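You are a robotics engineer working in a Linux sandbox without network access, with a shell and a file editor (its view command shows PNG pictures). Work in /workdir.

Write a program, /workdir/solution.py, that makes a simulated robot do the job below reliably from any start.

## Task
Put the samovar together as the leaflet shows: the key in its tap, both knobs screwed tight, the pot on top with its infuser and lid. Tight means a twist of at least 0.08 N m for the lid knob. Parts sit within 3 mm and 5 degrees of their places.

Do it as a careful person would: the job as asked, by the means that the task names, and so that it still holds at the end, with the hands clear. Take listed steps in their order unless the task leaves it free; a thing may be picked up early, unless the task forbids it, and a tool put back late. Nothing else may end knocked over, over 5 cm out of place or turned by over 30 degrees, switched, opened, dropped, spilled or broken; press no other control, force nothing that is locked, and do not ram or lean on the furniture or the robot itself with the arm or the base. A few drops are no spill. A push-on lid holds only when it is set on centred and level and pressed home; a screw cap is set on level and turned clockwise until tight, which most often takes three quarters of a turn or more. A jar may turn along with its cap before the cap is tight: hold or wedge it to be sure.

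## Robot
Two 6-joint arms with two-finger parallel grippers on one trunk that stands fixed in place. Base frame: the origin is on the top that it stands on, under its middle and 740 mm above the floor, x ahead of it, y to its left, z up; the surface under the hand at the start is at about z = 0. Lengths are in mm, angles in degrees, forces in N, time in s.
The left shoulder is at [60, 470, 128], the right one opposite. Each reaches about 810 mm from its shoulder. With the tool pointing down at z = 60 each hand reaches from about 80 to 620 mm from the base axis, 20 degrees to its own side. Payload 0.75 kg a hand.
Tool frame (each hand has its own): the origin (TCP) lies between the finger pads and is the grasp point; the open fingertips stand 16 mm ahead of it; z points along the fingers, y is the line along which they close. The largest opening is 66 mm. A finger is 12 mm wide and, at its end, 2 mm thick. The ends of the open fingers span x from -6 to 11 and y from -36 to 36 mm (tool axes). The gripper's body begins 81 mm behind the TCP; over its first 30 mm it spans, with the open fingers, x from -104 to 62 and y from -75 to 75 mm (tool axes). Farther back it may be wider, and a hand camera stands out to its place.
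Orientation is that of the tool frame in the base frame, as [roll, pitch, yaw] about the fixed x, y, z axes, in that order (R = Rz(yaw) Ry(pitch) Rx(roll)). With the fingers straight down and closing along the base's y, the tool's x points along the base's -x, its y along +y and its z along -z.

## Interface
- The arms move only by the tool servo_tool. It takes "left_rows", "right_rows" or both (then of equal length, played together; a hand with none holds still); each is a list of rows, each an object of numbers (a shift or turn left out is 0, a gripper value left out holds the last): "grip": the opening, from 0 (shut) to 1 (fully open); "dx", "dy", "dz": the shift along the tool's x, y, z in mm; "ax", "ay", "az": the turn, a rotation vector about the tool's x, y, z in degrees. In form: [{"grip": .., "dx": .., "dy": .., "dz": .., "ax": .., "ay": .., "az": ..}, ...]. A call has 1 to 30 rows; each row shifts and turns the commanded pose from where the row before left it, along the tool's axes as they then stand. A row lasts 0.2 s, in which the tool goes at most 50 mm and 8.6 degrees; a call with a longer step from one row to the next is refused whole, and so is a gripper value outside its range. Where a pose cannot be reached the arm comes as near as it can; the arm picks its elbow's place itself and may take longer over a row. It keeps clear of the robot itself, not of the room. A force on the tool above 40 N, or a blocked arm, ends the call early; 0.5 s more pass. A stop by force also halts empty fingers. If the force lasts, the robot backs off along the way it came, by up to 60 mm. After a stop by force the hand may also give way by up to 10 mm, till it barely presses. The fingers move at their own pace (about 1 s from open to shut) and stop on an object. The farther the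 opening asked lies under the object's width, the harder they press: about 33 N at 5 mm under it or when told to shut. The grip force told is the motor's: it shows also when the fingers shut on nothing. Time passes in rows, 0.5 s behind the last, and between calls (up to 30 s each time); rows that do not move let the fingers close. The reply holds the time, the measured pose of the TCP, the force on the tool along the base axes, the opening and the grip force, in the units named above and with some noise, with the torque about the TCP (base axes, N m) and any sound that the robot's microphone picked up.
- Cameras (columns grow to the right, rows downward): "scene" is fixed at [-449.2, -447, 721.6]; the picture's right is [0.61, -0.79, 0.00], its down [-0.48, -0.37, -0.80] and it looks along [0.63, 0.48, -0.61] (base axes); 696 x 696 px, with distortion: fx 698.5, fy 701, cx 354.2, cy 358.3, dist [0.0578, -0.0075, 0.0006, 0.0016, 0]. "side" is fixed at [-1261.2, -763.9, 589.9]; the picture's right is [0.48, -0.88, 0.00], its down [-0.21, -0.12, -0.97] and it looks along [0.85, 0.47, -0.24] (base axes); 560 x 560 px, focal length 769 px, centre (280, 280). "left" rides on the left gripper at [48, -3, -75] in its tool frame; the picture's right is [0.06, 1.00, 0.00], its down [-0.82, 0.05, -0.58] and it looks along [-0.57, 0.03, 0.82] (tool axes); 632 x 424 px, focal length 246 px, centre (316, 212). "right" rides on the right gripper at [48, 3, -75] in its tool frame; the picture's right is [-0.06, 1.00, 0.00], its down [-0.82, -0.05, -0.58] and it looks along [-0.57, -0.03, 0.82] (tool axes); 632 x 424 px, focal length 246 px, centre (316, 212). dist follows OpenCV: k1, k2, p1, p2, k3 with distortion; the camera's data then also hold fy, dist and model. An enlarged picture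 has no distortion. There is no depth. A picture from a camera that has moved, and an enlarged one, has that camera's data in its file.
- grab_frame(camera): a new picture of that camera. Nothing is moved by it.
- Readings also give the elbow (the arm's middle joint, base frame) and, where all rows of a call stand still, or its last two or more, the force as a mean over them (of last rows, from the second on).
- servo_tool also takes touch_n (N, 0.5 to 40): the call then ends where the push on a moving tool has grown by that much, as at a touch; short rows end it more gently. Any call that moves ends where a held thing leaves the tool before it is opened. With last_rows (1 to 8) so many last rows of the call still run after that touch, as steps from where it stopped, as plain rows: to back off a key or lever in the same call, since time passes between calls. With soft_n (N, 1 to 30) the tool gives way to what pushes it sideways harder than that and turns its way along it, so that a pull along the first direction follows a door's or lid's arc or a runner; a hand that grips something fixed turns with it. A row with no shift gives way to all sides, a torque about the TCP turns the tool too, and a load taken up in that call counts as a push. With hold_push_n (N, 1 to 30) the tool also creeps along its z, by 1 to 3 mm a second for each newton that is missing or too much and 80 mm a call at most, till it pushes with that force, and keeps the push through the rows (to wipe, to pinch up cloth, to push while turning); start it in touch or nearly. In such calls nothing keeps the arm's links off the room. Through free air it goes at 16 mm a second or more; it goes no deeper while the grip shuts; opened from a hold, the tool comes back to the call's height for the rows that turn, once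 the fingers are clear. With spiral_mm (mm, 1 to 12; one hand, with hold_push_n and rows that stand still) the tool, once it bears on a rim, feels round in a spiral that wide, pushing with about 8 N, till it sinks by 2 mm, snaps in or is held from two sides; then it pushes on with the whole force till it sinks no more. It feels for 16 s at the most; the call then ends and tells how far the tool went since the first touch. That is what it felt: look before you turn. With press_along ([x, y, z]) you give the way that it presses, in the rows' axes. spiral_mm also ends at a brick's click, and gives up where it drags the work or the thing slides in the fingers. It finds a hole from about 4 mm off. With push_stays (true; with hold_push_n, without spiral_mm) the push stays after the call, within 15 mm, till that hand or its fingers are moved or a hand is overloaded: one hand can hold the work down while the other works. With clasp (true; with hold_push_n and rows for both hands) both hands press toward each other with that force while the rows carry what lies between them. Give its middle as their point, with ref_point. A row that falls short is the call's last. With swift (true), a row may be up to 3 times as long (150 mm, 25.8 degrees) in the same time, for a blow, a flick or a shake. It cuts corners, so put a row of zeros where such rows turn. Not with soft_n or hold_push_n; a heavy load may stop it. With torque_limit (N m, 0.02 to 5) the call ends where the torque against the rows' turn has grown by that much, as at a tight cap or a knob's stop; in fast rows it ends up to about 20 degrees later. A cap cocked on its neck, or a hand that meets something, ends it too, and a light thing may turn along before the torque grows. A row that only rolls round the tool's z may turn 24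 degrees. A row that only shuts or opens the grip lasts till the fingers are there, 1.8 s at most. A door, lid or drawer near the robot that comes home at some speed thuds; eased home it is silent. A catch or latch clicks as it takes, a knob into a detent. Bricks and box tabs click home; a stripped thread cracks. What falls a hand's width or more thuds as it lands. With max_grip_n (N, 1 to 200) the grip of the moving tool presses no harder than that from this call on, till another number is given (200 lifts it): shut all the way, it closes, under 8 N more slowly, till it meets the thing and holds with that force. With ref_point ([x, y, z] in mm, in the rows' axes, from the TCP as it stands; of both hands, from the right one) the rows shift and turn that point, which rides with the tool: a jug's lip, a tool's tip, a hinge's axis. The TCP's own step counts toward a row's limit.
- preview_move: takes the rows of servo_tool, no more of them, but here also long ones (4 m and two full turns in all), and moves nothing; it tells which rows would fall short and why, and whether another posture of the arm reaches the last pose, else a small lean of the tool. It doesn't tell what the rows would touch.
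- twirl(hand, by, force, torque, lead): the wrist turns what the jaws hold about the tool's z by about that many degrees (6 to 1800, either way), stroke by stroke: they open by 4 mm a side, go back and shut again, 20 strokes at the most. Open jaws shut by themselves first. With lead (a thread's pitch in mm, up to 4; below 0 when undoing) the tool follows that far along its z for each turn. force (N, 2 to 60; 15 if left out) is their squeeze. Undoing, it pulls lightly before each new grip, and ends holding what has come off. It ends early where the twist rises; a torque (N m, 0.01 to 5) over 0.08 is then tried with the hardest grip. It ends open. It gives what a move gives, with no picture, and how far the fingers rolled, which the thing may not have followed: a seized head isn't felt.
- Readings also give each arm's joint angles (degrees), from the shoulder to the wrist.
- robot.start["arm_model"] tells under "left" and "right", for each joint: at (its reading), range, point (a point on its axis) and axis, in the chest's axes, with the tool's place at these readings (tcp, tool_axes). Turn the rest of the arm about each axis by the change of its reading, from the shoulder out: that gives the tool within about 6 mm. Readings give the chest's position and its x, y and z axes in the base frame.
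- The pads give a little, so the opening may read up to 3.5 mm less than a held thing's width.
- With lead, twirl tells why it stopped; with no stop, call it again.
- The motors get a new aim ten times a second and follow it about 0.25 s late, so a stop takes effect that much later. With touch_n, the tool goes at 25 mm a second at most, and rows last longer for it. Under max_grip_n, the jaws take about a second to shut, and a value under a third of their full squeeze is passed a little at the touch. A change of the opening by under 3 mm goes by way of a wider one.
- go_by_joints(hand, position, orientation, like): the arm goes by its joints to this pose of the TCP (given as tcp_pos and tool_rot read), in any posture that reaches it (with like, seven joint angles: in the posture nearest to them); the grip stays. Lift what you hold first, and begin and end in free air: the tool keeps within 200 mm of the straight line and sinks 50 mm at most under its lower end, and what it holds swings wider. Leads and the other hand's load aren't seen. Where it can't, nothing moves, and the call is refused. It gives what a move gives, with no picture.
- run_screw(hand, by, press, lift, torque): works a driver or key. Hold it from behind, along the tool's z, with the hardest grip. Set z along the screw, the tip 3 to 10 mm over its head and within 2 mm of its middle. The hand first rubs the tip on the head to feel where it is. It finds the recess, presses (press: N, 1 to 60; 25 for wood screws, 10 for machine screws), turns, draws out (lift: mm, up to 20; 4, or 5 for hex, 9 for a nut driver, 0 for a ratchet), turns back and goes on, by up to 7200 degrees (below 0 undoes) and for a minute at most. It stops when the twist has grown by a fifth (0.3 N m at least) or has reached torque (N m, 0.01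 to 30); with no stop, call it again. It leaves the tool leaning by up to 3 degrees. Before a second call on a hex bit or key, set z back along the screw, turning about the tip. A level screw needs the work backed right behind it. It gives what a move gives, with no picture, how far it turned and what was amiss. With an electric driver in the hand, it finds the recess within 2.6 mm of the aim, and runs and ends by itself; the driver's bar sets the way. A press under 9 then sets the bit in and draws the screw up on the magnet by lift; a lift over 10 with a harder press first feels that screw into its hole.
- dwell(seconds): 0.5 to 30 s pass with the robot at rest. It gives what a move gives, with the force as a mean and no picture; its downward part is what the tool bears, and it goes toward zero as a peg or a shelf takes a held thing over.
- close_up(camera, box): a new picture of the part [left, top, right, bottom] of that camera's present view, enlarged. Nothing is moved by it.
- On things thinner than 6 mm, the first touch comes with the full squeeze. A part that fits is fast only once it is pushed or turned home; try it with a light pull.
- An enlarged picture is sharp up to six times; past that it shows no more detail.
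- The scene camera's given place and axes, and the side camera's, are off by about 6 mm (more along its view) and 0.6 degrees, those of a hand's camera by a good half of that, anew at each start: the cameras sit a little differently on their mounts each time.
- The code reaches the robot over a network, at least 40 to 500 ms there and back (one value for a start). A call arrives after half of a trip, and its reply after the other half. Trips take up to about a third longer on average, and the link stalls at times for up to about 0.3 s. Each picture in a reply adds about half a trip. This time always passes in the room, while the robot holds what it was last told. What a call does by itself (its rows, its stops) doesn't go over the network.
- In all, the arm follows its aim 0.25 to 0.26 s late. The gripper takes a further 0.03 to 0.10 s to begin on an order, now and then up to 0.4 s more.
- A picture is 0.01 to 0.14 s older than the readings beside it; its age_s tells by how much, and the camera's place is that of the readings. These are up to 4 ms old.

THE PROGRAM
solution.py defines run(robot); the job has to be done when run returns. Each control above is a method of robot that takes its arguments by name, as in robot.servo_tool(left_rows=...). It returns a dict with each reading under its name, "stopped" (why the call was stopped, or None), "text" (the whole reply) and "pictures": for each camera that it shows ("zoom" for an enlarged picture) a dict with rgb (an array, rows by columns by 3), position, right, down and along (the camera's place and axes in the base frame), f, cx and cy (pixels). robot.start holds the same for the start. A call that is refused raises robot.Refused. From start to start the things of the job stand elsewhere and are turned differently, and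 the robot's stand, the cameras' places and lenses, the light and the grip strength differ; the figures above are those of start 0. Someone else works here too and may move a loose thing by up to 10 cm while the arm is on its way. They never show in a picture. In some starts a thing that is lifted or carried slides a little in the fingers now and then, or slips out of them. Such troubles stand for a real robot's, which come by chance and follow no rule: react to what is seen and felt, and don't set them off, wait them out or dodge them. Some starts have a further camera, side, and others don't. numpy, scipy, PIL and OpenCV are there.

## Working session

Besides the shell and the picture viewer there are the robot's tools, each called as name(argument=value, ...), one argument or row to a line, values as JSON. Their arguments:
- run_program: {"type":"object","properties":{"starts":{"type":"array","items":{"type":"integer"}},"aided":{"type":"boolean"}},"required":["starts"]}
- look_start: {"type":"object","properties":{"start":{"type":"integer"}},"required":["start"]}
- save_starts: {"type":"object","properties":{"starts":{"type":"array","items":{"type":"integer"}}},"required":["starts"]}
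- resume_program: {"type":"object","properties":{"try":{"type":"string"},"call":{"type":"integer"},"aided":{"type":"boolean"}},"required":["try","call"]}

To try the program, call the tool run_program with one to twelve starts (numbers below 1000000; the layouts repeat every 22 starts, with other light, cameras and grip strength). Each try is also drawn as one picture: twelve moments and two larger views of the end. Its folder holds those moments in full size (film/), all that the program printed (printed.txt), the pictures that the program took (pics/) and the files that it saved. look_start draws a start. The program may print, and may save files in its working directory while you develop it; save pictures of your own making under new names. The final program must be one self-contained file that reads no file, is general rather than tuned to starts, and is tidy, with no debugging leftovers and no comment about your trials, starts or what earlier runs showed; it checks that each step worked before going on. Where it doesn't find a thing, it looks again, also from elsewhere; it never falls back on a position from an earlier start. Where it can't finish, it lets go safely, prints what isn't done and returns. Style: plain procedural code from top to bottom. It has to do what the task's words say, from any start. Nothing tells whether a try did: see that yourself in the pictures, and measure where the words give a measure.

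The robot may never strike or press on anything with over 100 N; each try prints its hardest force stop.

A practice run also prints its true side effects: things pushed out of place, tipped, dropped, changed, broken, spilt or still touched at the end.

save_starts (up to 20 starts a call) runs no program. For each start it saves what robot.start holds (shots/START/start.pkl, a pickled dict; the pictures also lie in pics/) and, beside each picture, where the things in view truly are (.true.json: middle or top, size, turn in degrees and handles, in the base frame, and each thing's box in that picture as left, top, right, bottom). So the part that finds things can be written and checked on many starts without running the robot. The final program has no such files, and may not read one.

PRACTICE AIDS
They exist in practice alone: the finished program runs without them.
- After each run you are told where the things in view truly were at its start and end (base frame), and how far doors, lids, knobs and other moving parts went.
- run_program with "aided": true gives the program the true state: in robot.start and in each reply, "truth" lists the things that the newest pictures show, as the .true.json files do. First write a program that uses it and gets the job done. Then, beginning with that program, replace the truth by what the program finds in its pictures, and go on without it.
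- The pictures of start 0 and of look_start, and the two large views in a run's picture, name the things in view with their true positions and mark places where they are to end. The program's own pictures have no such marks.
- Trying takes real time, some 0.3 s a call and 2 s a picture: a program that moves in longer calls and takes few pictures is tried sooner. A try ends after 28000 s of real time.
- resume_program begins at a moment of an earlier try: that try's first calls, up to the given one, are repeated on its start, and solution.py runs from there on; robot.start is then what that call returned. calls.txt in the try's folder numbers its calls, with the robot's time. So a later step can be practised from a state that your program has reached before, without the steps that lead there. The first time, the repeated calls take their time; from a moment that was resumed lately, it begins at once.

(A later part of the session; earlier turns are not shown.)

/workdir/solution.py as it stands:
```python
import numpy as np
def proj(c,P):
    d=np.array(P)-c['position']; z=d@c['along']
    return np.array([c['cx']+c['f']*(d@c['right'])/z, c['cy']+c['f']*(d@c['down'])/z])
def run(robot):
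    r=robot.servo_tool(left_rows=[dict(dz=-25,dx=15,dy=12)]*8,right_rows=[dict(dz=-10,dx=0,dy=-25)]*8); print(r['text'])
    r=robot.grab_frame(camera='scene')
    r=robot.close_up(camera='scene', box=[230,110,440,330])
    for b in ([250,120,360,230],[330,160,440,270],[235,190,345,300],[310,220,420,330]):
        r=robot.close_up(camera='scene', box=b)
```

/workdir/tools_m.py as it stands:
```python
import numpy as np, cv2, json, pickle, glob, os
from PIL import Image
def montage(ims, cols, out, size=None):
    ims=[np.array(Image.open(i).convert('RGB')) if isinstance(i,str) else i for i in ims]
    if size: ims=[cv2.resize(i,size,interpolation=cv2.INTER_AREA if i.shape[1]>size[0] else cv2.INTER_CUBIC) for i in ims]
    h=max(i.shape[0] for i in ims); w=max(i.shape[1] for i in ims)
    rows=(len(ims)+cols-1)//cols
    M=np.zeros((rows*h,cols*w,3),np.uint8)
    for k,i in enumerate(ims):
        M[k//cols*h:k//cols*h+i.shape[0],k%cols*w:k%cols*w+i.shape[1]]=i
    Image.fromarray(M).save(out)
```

View /workdir/v/m1.png

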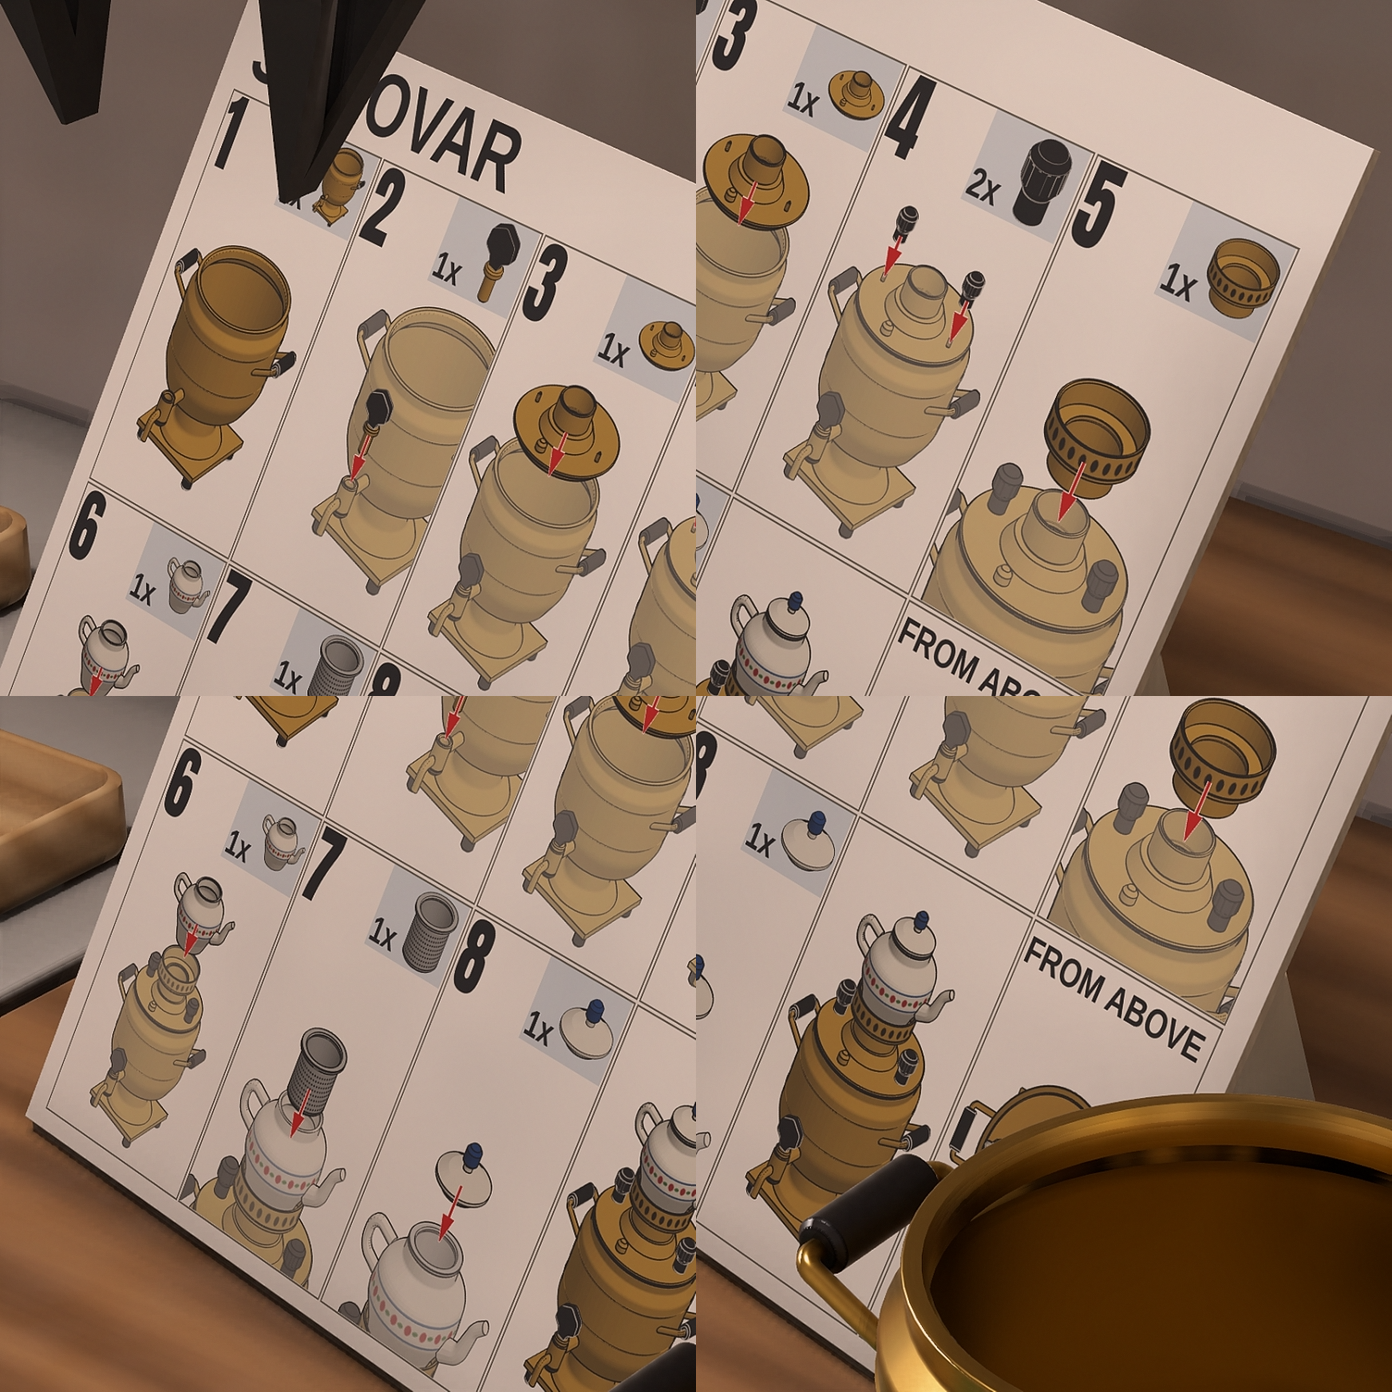

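```bash
cd /workdir; mkdir -p src; cat > src/kin0.py <<'E'
import numpy as np, pickle
from scipy.spatial.transform import Rotation as Rot
def rot(v): return Rot.from_rotvec(np.radians(v)).as_matrix()
def rotvec(R): return np.degrees(Rot.from_matrix(R).as_rotvec())
def pose(R,p):
    T=np.eye(4); T[:3,:3]=R; T[:3,3]=p; return T
def inv(T): return pose(T[:3,:3].T,-T[:3,:3].T@T[:3,3])
def read_pose(r,h): return pose(Rot.from_euler('xyz',r[h+'_tool_rot'],degrees=True).as_matrix(),r[h+'_tcp_pos'])
def tool_R(az,tilt,roll=0):
    """camera side toward azimuth az when roll=180.., tool z leaning toward az by tilt"""
    return rot([0,0,az])@rot([0,-tilt,0])@np.diag([-1.,1,-1])@rot([0,0,roll])
def rows_between(A,B,mm=30,deg=7):
    d=B[:3,3]-A[:3,3]; w=rotvec(A[:3,:3].T@B[:3,:3])
    n=max(1,int(np.ceil(max(np.linalg.norm(d)/mm,np.linalg.norm(w)/deg))))
    out=[]
    for i in range(n):
        R=A[:3,:3]@rot(w*i/n); s=R.T@d/n
        out.append(dict(dx=s[0],dy=s[1],dz=s[2],ax=w[0]/n,ay=w[1]/n,az=w[2]/n))
    return [{k:float(v) for k,v in r.items()} for r in out]
E
cat src/kin0.py > solution.py; cat >> solution.py <<'E'
np.set_printoptions(precision=2,suppress=True,linewidth=150)
def run(robot):
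    r=robot.start; h='left'
    C=read_pose(r,h)
    def show(tag,r,C):
        M=read_pose(r,h); print(tag,r['t'],'err',M[:3,3]-C[:3,3],rotvec(M[:3,:3]@C[:3,:3].T),'F',r[h+'_ft_force'],r[h+'_joint angles'],r['stopped'])
    def go(B,**k):
        nonlocal C
        r=robot.servo_tool(**{h+'_rows':rows_between(C,B,**k)}); C=B; return r
    B=pose(tool_R(-60,0),[200,200,220])
    r=go(B); show('go',r,C)
    for i in range(2):
        r=robot.servo_tool(left_rows=[{}]); show('zero',r,C)
    r=robot.dwell(seconds=2); show('dwell',r,C)
    for d in ([1,0,0],[-1,0,0],[0,0,1],[0,0,-1]):
      for i in range(6):
        B=C.copy(); B[:3,3]+=d; r=go(B); M=read_pose(r,h); print(d,M[:3,3],C[:3,3],rotvec(M[:3,:3]@C[:3,:3].T),r[h+'_ft_force'])
    G=pose(tool_R(-80,20),[220,120,260]); r=go(G); show('go',r,C)
    for i in range(6):
        M=read_pose(r,h); B=pose(G[:3,:3]@M[:3,:3].T@C[:3,:3],C[:3,3]+G[:3,3]-M[:3,3]); r=go(B); show('int',r,G)
E
```

```text
(no output)
```

run_program(
  starts=[0],
)

```text
start 0: the program ran to its end; ended at 32 s after 35 calls; force stops 0; side effects: none; picture: runs/005_start0/film.png
truly, at the start (base frame, mm): brass samovar middle [208.0, 15.0, 92.0], turned -90.0 degrees; tap key middle [74.0, 215.0, 38.0], turned -86.0 degrees; samovar lid middle [220.0, 279.0, 26.0], turned -86.0 degrees; samovar crown middle [93.0, -288.0, 24.0], turned -86.0 degrees; flowered samovar pot middle [253.0, -244.0, 44.0], turned -86.0 degrees; tea infuser middle [142.0, -191.0, 26.0], turned -86.0 degrees; china pot lid middle [183.0, -315.0, 21.0], turned -86.0 degrees; lid knob middle [82.0, 330.0, 18.0], turned -86.0 degrees; lid knob middle [85.0, 275.0, 18.0], turned -86.0 degrees; samovar leaflet middle [488.0, 320.0, 133.0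], turned -104.0 degrees; green tray middle [170.0, 276.0, 15.0], turned -86.0 degrees; green tray middle [171.0, -248.0, 7.0], turned -86.0 degrees
truly, at the end (base frame, mm): brass samovar middle [208.0, 15.0, 92.0], turned -90.0 degrees; tap key middle [74.0, 215.0, 38.0], turned -86.0 degrees; samovar lid middle [220.0, 279.0, 26.0], turned -86.0 degrees; samovar crown middle [93.0, -288.0, 24.0], turned -86.0 degrees; flowered samovar pot middle [253.0, -244.0, 44.0], turned -86.0 degrees; tea infuser middle [142.0, -191.0, 26.0], turned -86.0 degrees; china pot lid middle [183.0, -315.0, 21.0], turned -86.0 degrees; lid knob middle [82.0, 330.0, 18.0], turned -86.0 degrees; lid knob middle [85.0, 275.0, 18.0], turned -86.0 degrees; green tray middle [170.0, 276.0, 15.0], turned -86.0 degrees; green tray middle [171.0, -248.0, 7.0], turned -86.0 degrees; samovar leaflet middle [488.0, 320.0, 133.0], turned -104.0 degrees
.4]
[1, 0, 0] [204.3 198.5 216.7] [205. 200. 220.] [0.62 0.13 0.1 ] [1.1, -3.6, 0.2]
[1, 0, 0] [206.  199.3 216.6] [206. 200. 220.] [0.53 0.08 0.1 ] [-0.5, -1.2, -1.9]
[-1, 0, 0] [206.1 199.3 216.8] [205. 200. 220.] [0.53 0.08 0.1 ] [1.6, -2.8, 1.7]
[-1, 0, 0] [206.  199.3 216.8] [204. 200. 220.] [0.53 0.08 0.1 ] [2.8, -2.4, -0.6]
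[-1, 0, 0] [206.  199.3 216.9] [203. 200. 220.] [0.53 0.08 0.1 ] [3.4, -4.3, 0.9]
[-1, 0, 0] [204.7 198.7 217. ] [202. 200. 220.] [ 0.53  0.08 -0.  ] [3.4, -5.6, 2.1]
[-1, 0, 0] [203.5 198.2 216.9] [201. 200. 220.] [ 0.53  0.08 -0.  ] [3.1, -4.6, 0.2]
[-1, 0, 0] [202.  198.2 216.8] [200. 200. 220.] [ 0.53  0.08 -0.  ] [3.8, -5.8, 3.1]
[0, 0, 1] [201.7 198.2 216.8] [200. 200. 221.] [ 0.53  0.08 -0.  ] [3.9, -4.5, 0.7]
[0, 0, 1] [201.6 198.2 216.9] [200. 200. 222.] [ 0.53  0.08 -0.  ] [2.0, -4.0, -0.9]
[0, 0, 1] [201.1 198.5 217.9] [200. 200. 223.] [ 0.36 -0.02 -0.  ] [3.4, -5.5, -0.4]
[0, 0, 1] [201.  199.3 218. ] [200. 200. 224.] [ 0.53  0.08 -0.  ] [1.2, -2.9, -2.7]
[0, 0, 1] [200.4 200.1 218.2] [200. 200. 225.] [ 0.71  0.18 -0.  ] [0.5, -0.2, -4.9]
[0, 0, 1] [200.2 200.1 219.4] [200. 200. 226.] [ 0.71  0.18 -0.  ] [1.3, 0.2, -4.2]
[0, 0, -1] [200.2 200.  219.6] [200. 200. 225.] [ 0.62  0.13 -0.  ] [0.8, -0.3, -1.9]
[0, 0, -1] [200.2 200.  219.8] [200. 200. 224.] [ 0.62  0.13 -0.  ] [2.5, -2.1, -1.1]
[0, 0, -1] [200.1 199.9 219.9] [200. 200. 223.] [ 0.62  0.13 -0.  ] [2.0, -2.8, 0.7]
[0, 0, -1] [200.3 199.6 219.9] [200. 200. 222.] [ 0.53  0.08 -0.  ] [2.5, -5.3, 2.3]
[0, 0, -1] [200.4 199.1 219.2] [200. 200. 221.] [ 0.45  0.03 -0.  ] [3.0, -5.2, 3.4]
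[0, 0, -1] [200.2 199.2 218.7] [200. 200. 220.] [ 0.45  0.03 -0.  ] [2.2, -5.3, 3.0]
go 27.5 err [-2.6  2.   1.3] [ 0.25 -0.24  0.1 ] F [-2.9, 4.9, -1.7] [62.8, -8.0, 0.0, 95.0, 5.7, 74.1, -17.9] None
int 28.3 err [-0.1 -0.3 -0.5] [ 0.02 -0.09  0.03] F [-4.0, 5.5, -2.5] [62.4, -7.5, 0.0, 94.9, 6.1, 73.7, -18.3] None
int 29.1 err [ 0.1 -0.4 -0.3] [ 0.02 -0.09  0.13] F [-3.9, 5.1, -2.6] [62.4, -7.5, 0.0, 94.8, 6.1, 73.6, -18.3] None
int 29.9 err [1. 0. 0.] [-0.21  0.06 -0.33] F [-2.7, 4.3, -2.3] [62.0, -7.5, 0.0, 94.8, 6.6, 73.6, -19.2] None
int 30.7 err [ 2.3  0.  -0.1] [-0.1  -0.02  0.1 ] F [-0.2, 1.0, -0.1] [62.0, -7.5, 0.0, 94.8, 6.3, 73.6, -18.7] None
int 31.5 err [ 0.  -0.8 -0.1] [-0.1  -0.02  0.1 ] F [1.6, -0.6, 2.5] [62.5, -7.5, 0.0, 94.8, 6.1, 73.6, -18.3] None
int 32.4 err [-0.1 -0.8 -0.2] [-0.1  -0.02 -0.  ] F [1.5, -1.4, 2.2] [62.5, -7.5, 0.0, 94.8, 6.1, 73.6, -18.3] None
```

```bash
cd /workdir; d=$(ls -d runs/*|tail -1); cat $d/printed.txt
```

```text
go 2.4 err [ 3.5 -2.9 -2.9] [0.76 0.09 0.5 ] F [3.8, -5.9, 3.2] [62.4, -9.1, 0.0, 102.3, -0.2, 87.5, 2.9] None
zero 3.2 err [ 2.8 -2.9 -3.4] [0.76 0.09 0.4 ] F [3.8, -6.6, 2.8] [62.6, -9.2, 0.0, 102.5, -0.2, 87.4, 2.9] None
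zero 4.0 err [ 2.7 -2.8 -3.5] [0.76 0.09 0.4 ] F [3.8, -5.6, 1.4] [62.6, -9.2, 0.0, 102.6, -0.2, 87.4, 2.9] None
dwell 6.6 err [ 2.4 -2.7 -3.5] [0.76 0.09 0.3 ] F [3.7, -5.2, 2.3] [62.6, -9.3, 0.0, 102.6, -0.2, 87.3, 2.9] None
[1, 0, 0] [202.4 197.3 216.5] [201. 200. 220.] [0.67 0.04 0.3 ] [1.7, -4.6, 1.1]
[1, 0, 0] [202.6 197.4 216.5] [202. 200. 220.] [0.62 0.13 0.1 ] [2.8, -6.4, 3.7]
[1, 0, 0] [203.6 198.  216.5] [203. 200. 220.] [0.62 0.13 0.1 ] [0.7, -3.8, -0.2]
[1, 0, 0] [203.7 198.  216.6] [204. 200. 220.] [0.62 0.13 0.1 ] [0.9, -2.7, -0.4]
[1, 0, 0] [204.3 198.5 216.7] [205. 200. 220.] [0.62 0.13 0.1 ] [1.1, -3.6, 0.2]
[1, 0, 0] [206.  199.3 216.6] [206. 200. 220.] [0.53 0.08 0.1 ] [-0.5, -1.2, -1.9]
[-1, 0, 0] [206.1 199.3 216.8] [205. 200. 220.] [0.53 0.08 0.1 ] [1.6, -2.8, 1.7]
[-1, 0, 0] [206.  199.3 216.8] [204. 200. 220.] [0.53 0.08 0.1 ] [2.8, -2.4, -0.6]
[-1, 0, 0] [206.  199.3 216.9] [203. 200. 220.] [0.53 0.08 0.1 ] [3.4, -4.3, 0.9]
[-1, 0, 0] [204.7 198.7 217. ] [202. 200. 220.] [ 0.53  0.08 -0.  ] [3.4, -5.6, 2.1]
[-1, 0, 0] [203.5 198.2 216.9] [201. 200. 220.] [ 0.53  0.08 -0.  ] [3.1, -4.6, 0.2]
[-1, 0, 0] [202.  198.2 216.8] [200. 200. 220.] [ 0.53  0.08 -0.  ] [3.8, -5.8, 3.1]
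[0, 0, 1] [201.7 198.2 216.8] [200. 200. 221.] [ 0.53  0.08 -0.  ] [3.9, -4.5, 0.7]
[0, 0, 1] [201.6 198.2 216.9] [200. 200. 222.] [ 0.53  0.08 -0.  ] [2.0, -4.0, -0.9]
[0, 0, 1] [201.1 198.5 217.9] [200. 200. 223.] [ 0.36 -0.02 -0.  ] [3.4, -5.5, -0.4]
[0, 0, 1] [201.  199.3 218. ] [200. 200. 224.] [ 0.53  0.08 -0.  ] [1.2, -2.9, -2.7]
[0, 0, 1] [200.4 200.1 218.2] [200. 200. 225.] [ 0.71  0.18 -0.  ] [0.5, -0.2, -4.9]
[0, 0, 1] [200.2 200.1 219.4] [200. 200. 226.] [ 0.71  0.18 -0.  ] [1.3, 0.2, -4.2]
[0, 0, -1] [200.2 200.  219.6] [200. 200. 225.] [ 0.62  0.13 -0.  ] [0.8, -0.3, -1.9]
[0, 0, -1] [200.2 200.  219.8] [200. 200. 224.] [ 0.62  0.13 -0.  ] [2.5, -2.1, -1.1]
[0, 0, -1] [200.1 199.9 219.9] [200. 200. 223.] [ 0.62  0.13 -0.  ] [2.0, -2.8, 0.7]
[0, 0, -1] [200.3 199.6 219.9] [200. 200. 222.] [ 0.53  0.08 -0.  ] [2.5, -5.3, 2.3]
[0, 0, -1] [200.4 199.1 219.2] [200. 200. 221.] [ 0.45  0.03 -0.  ] [3.0, -5.2, 3.4]
[0, 0, -1] [200.2 199.2 218.7] [200. 200. 220.] [ 0.45  0.03 -0.  ] [2.2, -5.3, 3.0]
go 27.5 err [-2.6  2.   1.3] [ 0.25 -0.24  0.1 ] F [-2.9, 4.9, -1.7] [62.8, -8.0, 0.0, 95.0, 5.7, 74.1, -17.9] None
int 28.3 err [-0.1 -0.3 -0.5] [ 0.02 -0.09  0.03] F [-4.0, 5.5, -2.5] [62.4, -7.5, 0.0, 94.9, 6.1, 73.7, -18.3] None
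int 29.1 err [ 0.1 -0.4 -0.3] [ 0.02 -0.09  0.13] F [-3.9, 5.1, -2.6] [62.4, -7.5, 0.0, 94.8, 6.1, 73.6, -18.3] None
int 29.9 err [1. 0. 0.] [-0.21  0.06 -0.33] F [-2.7, 4.3, -2.3] [62.0, -7.5, 0.0, 94.8, 6.6, 73.6, -19.2] None
int 30.7 err [ 2.3  0.  -0.1] [-0.1  -0.02  0.1 ] F [-0.2, 1.0, -0.1] [62.0, -7.5, 0.0, 94.8, 6.3, 73.6, -18.7] None
int 31.5 err [ 0.  -0.8 -0.1] [-0.1  -0.02  0.1 ] F [1.6, -0.6, 2.5] [62.5, -7.5, 0.0, 94.8, 6.1, 73.6, -18.3] None
int 32.4 err [-0.1 -0.8 -0.2] [-0.1  -0.02 -0.  ] F [1.5, -1.4, 2.2] [62.5, -7.5, 0.0, 94.8, 6.1, 73.6, -18.3] None
```

```bash
cd /workdir; cat > src/dev1.py <<'E'
import numpy as np, pickle
from scipy.spatial.transform import Rotation as Rot
np.set_printoptions(precision=2,suppress=True,linewidth=150)
def rot(v):
    v=np.radians(v); a=np.linalg.norm(v)
    if a<1e-12: return np.eye(3)
    x,y,z=v/a; K=np.array([[0,-z,y],[z,0,-x],[-y,x,0]])
    return np.eye(3)+np.sin(a)*K+(1-np.cos(a))*K@K
def rotvec(R): return np.degrees(Rot.from_matrix(R).as_rotvec())
def pose(R,p):
    T=np.eye(4); T[:3,:3]=R; T[:3,3]=p; return T
def inv(T): return pose(T[:3,:3].T,-T[:3,:3].T@T[:3,3])
def read_pose(r,h): return pose(Rot.from_euler('xyz',r[h+'_tool_rot'],degrees=True).as_matrix(),r[h+'_tcp_pos'])
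def read_q(r,h): return np.array(r[h+'_joint angles'])[[0,1,3,4,5,6]]
def tool_R(az,tilt,roll=0):
    return rot([0,0,az])@rot([0,-tilt,0])@np.diag([-1.,1,-1])@rot([0,0,roll])
def make_arm(start,h):
    m=start['arm_model'][h]; k=[0,1,3,4,5,6]; c=np.array(start['chest position'])
    ax=np.array(m['axis'])[k]; ax/=np.linalg.norm(ax,axis=1)[:,None]
    U,_,V=np.linalg.svd(np.array(m['tool_axes']).T)
    return dict(h=h,at=np.array(m['at'])[k],range=np.array(m['range'])[k],point=np.array(m['point'])[k]+c,axis=ax,tool=pose(U@V,np.array(m['tcp'])+c),cmd=read_pose(start,h),q=read_q(start,h))
def fk(arm,q,full=False):
    R=np.eye(3); t=np.zeros(3); P=[];A=[]
    for p,a,d in zip(arm['point'],arm['axis'],q-arm['at']):
        P.append(R@p+t); A.append(R@a); S=rot(a*d); t=t+R@(p-S@p); R=R@S
    T=pose(R,t)@arm['tool']
    return (T,np.array(P),np.array(A)) if full else T
def jac(arm,q):
    T,P,A=fk(arm,q,True)
    return T,np.vstack([np.radians(np.cross(A,T[:3,3]-P)).T,A.T])
def ik(arm,G,q):
    q=np.array(q,float); W=np.array([1,1,1,3,3,3.])
    for i in range(80):
        T,J=jac(arm,q); e=np.r_[G[:3,3]-T[:3,3],rotvec(G[:3,:3]@T[:3,:3].T)]*W
        if np.abs(e).max()<1e-3: break
        J=J*W[:,None]; d=np.linalg.solve(J.T@J+0.01*np.eye(6),J.T@e); q+=d*min(1,15/np.abs(d).max())
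    else: return None
    q=(q+180)%360-180
    return q if np.all((q>arm['range'][:,0]+1)&(q<arm['range'][:,1]-1)) else None
def solve(arm,G):
    s=1 if arm['h']=='right' else -1
    w=G[:3,3]-200*G[:3,2]-arm['point'][1]; az=np.degrees(np.arctan2(w[1],w[0]))
    for r in (0,100,-100):
        q=ik(arm,G,[s*az,-10,100,0,80,r])
        if q is not None and q[4]>5: return q
def step_row(A,B):
    s=A[:3,:3].T@(B[:3,3]-A[:3,3]); w=rotvec(A[:3,:3].T@B[:3,:3])
    return dict(zip(('dx','dy','dz','ax','ay','az'),map(float,np.r_[s,w])))
def line(A,B,mm=30,deg=7):
    d=B[:3,3]-A[:3,3]; w=rotvec(A[:3,:3].T@B[:3,:3])
    n=max(1,int(np.ceil(max(np.linalg.norm(d)/mm,np.linalg.norm(w)/deg))))
    return [pose(A[:3,:3]@rot(w*i/n),A[:3,3]+d*i/n) for i in range(1,n+1)]
def play(robot,arm,poses,grip=None,**kw):
    for i in range(0,len(poses),30):
        rows=[]
        for B in poses[i:i+30]:
            rows.append(step_row(arm['cmd'],B)); arm['cmd']=B
            if grip is not None: rows[-1]['grip']=grip
        r=robot.servo_tool(**{arm['h']+'_rows':rows},**kw)
        if r['stopped'] or 'reach' in r['text']: print('!!',r['stopped'],[l for l in r['text'].split('\n') if 'reach' in l])
    arm['q']=read_q(r,arm['h']); return r
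def go_line(robot,arm,G,**kw): return play(robot,arm,line(arm['cmd'],G),**kw)
def go_joint(robot,arm,G,**kw):
    q0=ik(arm,arm['cmd'],arm['q']); q1=solve(arm,G)
    if q1 is None: print('no ik',G[:3,3]); return None
    n=2
    while True:
        ps=[fk(arm,q0+(q1-q0)*i/n) for i in range(n+1)]
        st=np.array([list(step_row(a,b).values()) for a,b in zip(ps,ps[1:])])
        if np.linalg.norm(st[:,:3],axis=1).max()<35 and np.linalg.norm(st[:,3:],axis=1).max()<7.5: break
        n+=1
    return play(robot,arm,ps[1:],**kw)
def cam_pose(p): return pose(np.array([p['right'],p['down'],p['along']]).T,p['position'])
def proj(p,P):
    d=(np.asarray(P,float)-p['position'])@np.array([p['right'],p['down'],p['along']]).T
    return d[...,:2]/d[...,2:]*p['f']+[p['cx'],p['cy']]
def zoom_on(robot,p,h,P,rad):
    u=proj(p,P); s=rad*p['f']/((np.asarray(P)-p['position'])@p['along'])
    H,W=p['rgb'].shape[:2]; s=min(s,H/2-1); sx=s*W/H
    u=np.clip(u,[sx,s],[W-sx,H-s])
    return robot.close_up(camera=h,box=[int(u[0]-sx),int(u[1]-s),int(u[0]+sx),int(u[1]+s)])['pictures']['zoom']
def thing(start,name,k=0):
    return sorted([t for t in start['truth'] if t['name']==name],key=lambda t:t['centre'][1])[k]
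E
python3 - <<'E'
exec(open('/workdir/src/dev1.py').read())
s=pickle.load(open('/workdir/shots/0/start.pkl','rb'))
L=make_arm(s,'left');R=make_arm(s,'right')
print(fk(L,np.array([62.4, -9.1, 102.3, -0.2, 87.5, 2.9]))[:3,3], 'vs 203.5 197.1 217.1')
print(fk(L,np.zeros(6),True)); print(fk(R,np.zeros(6),True))
for p in ([78,359,22],[40,266,22]):
    for roll in (0,90): print(p,solve(L,pose(tool_R(-90,0,roll),p)))
for t in (0,20,30,40,45):
  print(t,solve(R,pose(tool_R(68,t),[266,37,355])),solve(R,pose(tool_R(68,t),[266,37,310])),solve(R,pose(tool_R(68,t),[266,37,260])))
E
```

```text
[203.58 196.93 217.14] vs 203.5 197.1 217.1
(array([[  1.  ,   0.  ,  -0.  , 119.58],
       [ -0.  ,   1.  ,  -0.  , 470.04],
       [  0.  ,   0.  ,   1.  , 927.62],
       [  0.  ,   0.  ,   0.  ,   1.  ]]), array([[ 60.  , 470.  ,  79.9 ],
       [ 60.  , 470.  , 127.9 ],
       [119.61, 470.02, 427.93],
       [119.57, 469.99, 627.88],
       [119.61, 470.05, 727.91],
       [119.66, 470.04, 832.62]]), array([[ 0.,  0., -1.],
       [ 0.,  1.,  0.],
       [ 0.,  1., -0.],
       [-0., -0., -1.],
       [ 0.,  1., -0.],
       [-0.,  0., -1.]]))
(array([[   1.  ,   -0.  ,   -0.  ,  119.49],
       [   0.  ,    1.  ,   -0.  , -470.02],
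       [   0.  ,    0.  ,    1.  ,  927.67],
       [   0.  ,    0.  ,    0.  ,    1.  ]]), array([[  60.  , -470.  ,   79.9 ],
       [  60.  , -470.  ,  127.9 ],
       [ 119.51, -470.06,  427.96],
       [ 119.54, -470.02,  627.93],
       [ 119.56, -469.98,  727.95],
       [ 119.51, -470.04,  832.66]]), array([[ 0.,  0.,  1.],
       [-0.,  1.,  0.],
       [-0.,  1.,  0.],
       [ 0.,  0.,  1.],
       [-0.,  1.,  0.],
       [-0., -0.,  1.]]))
[78, 359, 22] [ 80.82 -34.82 163.27  -0.01  51.59  -9.22]
[78, 359, 22] [ 80.84 -34.85 163.28  -0.06  51.55 -99.17]
[40, 266, 22] [ 95.61 -12.58 147.54   0.    45.08   5.56]
[40, 266, 22] [ 95.63 -12.59 147.56  -0.07  45.04 -84.37]
0 None None None
20 None [ 67.87  38.31  16.87   0.04 104.87  -0.15] [67.87 27.15 47.38  0.04 85.52 -0.17]
30 [67.86 29.23 26.86  0.07 93.96 -0.16] [67.86 21.08 50.15  0.07 78.82 -0.18] [67.86 18.14 64.48  0.07 67.43 -0.19]
40 [67.85 15.79 53.18  0.1  71.08 -0.19] [67.85 12.73 66.59  0.11 60.73 -0.21] [67.85 11.67 77.68  0.12 50.69 -0.23]
45 [67.85 11.64 61.59  0.12 61.82 -0.21] [67.85  9.54 73.3   0.13 52.21 -0.23] [67.85  9.14 83.42  0.16 42.49 -0.27]
```

```bash
cd /workdir; cat src/dev1.py > solution.py; cat >> solution.py <<'E'
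def run(robot):
    s=robot.start; A={h:make_arm(s,h) for h in ('left','right')}
    log=[]
    def view(h,G,zs=(),tag=''):
        r=go_joint(robot,A[h],G)
        if r is None: return
        p=robot.grab_frame(camera=h)['pictures'][h]
        z=[zoom_on(robot,p,h,P,rad) for P,rad in zs]
        log.append(dict(h=h,r={k:v for k,v in r.items() if k not in('truth','pictures')},p=p,z=z,tag=tag,cmd=A[h]['cmd']))
    C=lambda n,k=0:np.array(thing(s,n,k)['centre'])
    key,lid,k0,k1=C('tap key'),C('samovar lid'),C('lid knob'),C('lid knob',1)
    sv=C('brass samovar')+[33,0,0]
    view('left',pose(tool_R(-60,10),[200,220,250]))
    view('left',pose(tool_R(-70,0),[150,280,190]))
    view('left',pose(tool_R(-70,-20),[130,280,190]))
    view('left',pose(tool_R(-50,0),lid+[0,0,90]),[(lid,80)])
    view('left',pose(tool_R(-50,20),lid+[-40,30,70]),[(lid,80)])
    view('left',pose(tool_R(-90,0),key+[0,0,80]),[(key,35)])
    view('left',pose(tool_R(-90,0,80),key+[0,0,80]),[(key,35)])
    view('left',pose(tool_R(-90,0,80),key+[40,0,45]),[(key,35)])
    view('left',pose(tool_R(-90,0),k0+[0,0,60]),[(k0,25)])
    view('left',pose(tool_R(-90,0),[100,200,200]))
    view('left',pose(tool_R(-85,0),[110,100,200]),[(sv+[-115,0,-20],45)])
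    view('left',pose(tool_R(-80,10),[200,130,260]),[(sv+[0,0,91],95)])
    view('left',pose(tool_R(-70,15),[240,30,260]),[(sv+[0,0,91],95)])
    view('left',pose(tool_R(-50,10),[250,250,280]))
    pot,cr,inf,pl=C('flowered samovar pot'),C('samovar crown'),C('tea infuser'),C('china pot lid')
    view('right',pose(tool_R(60,0),[220,-260,220]))
    view('right',pose(tool_R(60,-20),[180,-250,200]))
    view('right',pose(tool_R(80,0),cr+[0,0,90]),[(cr,50)])
    view('right',pose(tool_R(70,0),inf+[0,0,90]),[(inf,40)])
    view('right',pose(tool_R(50,0),pl+[0,0,90]),[(pl,40)])
    view('right',pose(tool_R(50,0),pot+[0,0,90]),[(pot,70)])
    view('right',pose(tool_R(160,0),[330,-250,160]))
    view('right',pose(tool_R(176,40),[330,-244,60]),[(pot,70)])
    view('right',pose(tool_R(160,20),[330,-330,130]))
    view('right',pose(tool_R(176,40),[240,-345,50]),[(pl,35),(cr,50)])
    view('right',pose(tool_R(160,10),[280,-330,180]))
    view('right',pose(tool_R(70,20),[230,-130,260]),[(sv+[0,0,91],95)])
    pickle.dump((log,s['truth']),open('log.pkl','wb'))
E
```

```text
(no output)
```

run_program(
  starts=[0],
  aided=true,
)

```text
start 0: the program ran to its end; ended at 53 s after 69 calls; force stops 0; side effects: none; picture: runs/006_start0/film.png
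truly, at the start (base frame, mm): brass samovar middle [208.0, 15.0, 92.0], turned -90.0 degrees; tap key middle [74.0, 215.0, 38.0], turned -86.0 degrees; samovar lid middle [220.0, 279.0, 26.0], turned -86.0 degrees; samovar crown middle [93.0, -288.0, 24.0], turned -86.0 degrees; flowered samovar pot middle [253.0, -244.0, 44.0], turned -86.0 degrees; tea infuser middle [142.0, -191.0, 26.0], turned -86.0 degrees; china pot lid middle [183.0, -315.0, 21.0], turned -86.0 degrees; lid knob middle [82.0, 330.0, 18.0], turned -86.0 degrees; lid knob middle [85.0, 275.0, 18.0], turned -86.0 degrees; samovar leaflet middle [488.0, 320.0, 133.0], turned -104.0 degrees; green tray middle [170.0, 276.0, 15.0], turned -86.0 degrees; green tray middle [171.0, -248.0, 7.0], turned -86.0 degrees
truly, at the end (base frame, mm): brass samovar middle [208.0, 15.0, 92.0], turned -90.0 degrees; tap key middle [74.0, 215.0, 38.0], turned -86.0 degrees; samovar lid middle [220.0, 279.0, 26.0], turned -86.0 degrees; samovar crown middle [93.0, -288.0, 24.0], turned -86.0 degrees; flowered samovar pot middle [257.0, -236.0, 44.0], turned -110.0 degrees; tea infuser middle [142.0, -191.0, 26.0], turned -86.0 degrees; china pot lid middle [183.0, -315.0, 21.0], turned -86.0 degrees; lid knob middle [82.0, 330.0, 18.0], turned -86.0 degrees; lid knob middle [85.0, 275.0, 18.0], turned -86.0 degrees; green tray middle [170.0, 276.0, 15.0], turned -86.0 degrees; green tray middle [171.0, -247.0, 7.0], turned -86.0 degrees; samovar leaflet middle [488.0, 320.0, 133.0], turned -104.0 degrees
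```

```bash
cd /workdir; cat > v1.py <<'E'
from tools_m import *
exec(open('src/dev1.py').read())
import sys
log,truth=pickle.load(open(sys.argv[1]+'/log.pkl','rb'))
ims=[]
for k,e in enumerate(log):
    im=e['p']['rgb'].copy()
    for t in truth:
        c=np.array(t['centre']); c[2]=t['foot_top_z'][1]
        if (c-e['p']['position'])@e['p']['along']>10:
            u=proj(e['p'],c); cv2.drawMarker(im,tuple(int(x) for x in u),(255,0,255),cv2.MARKER_CROSS,10,1)
    cv2.putText(im,str(k),(5,20),0,.7,(255,255,0),2)
    ims.append(im)
montage(ims[:15],3,'v/m1.png'); montage(ims[15:],3,'v/m2.png')
montage([z['rgb'] for e in log for z in e['z']],3,'v/m3.png')
E
python3 v1.py runs/006_start0
```

```text
(no output)
```

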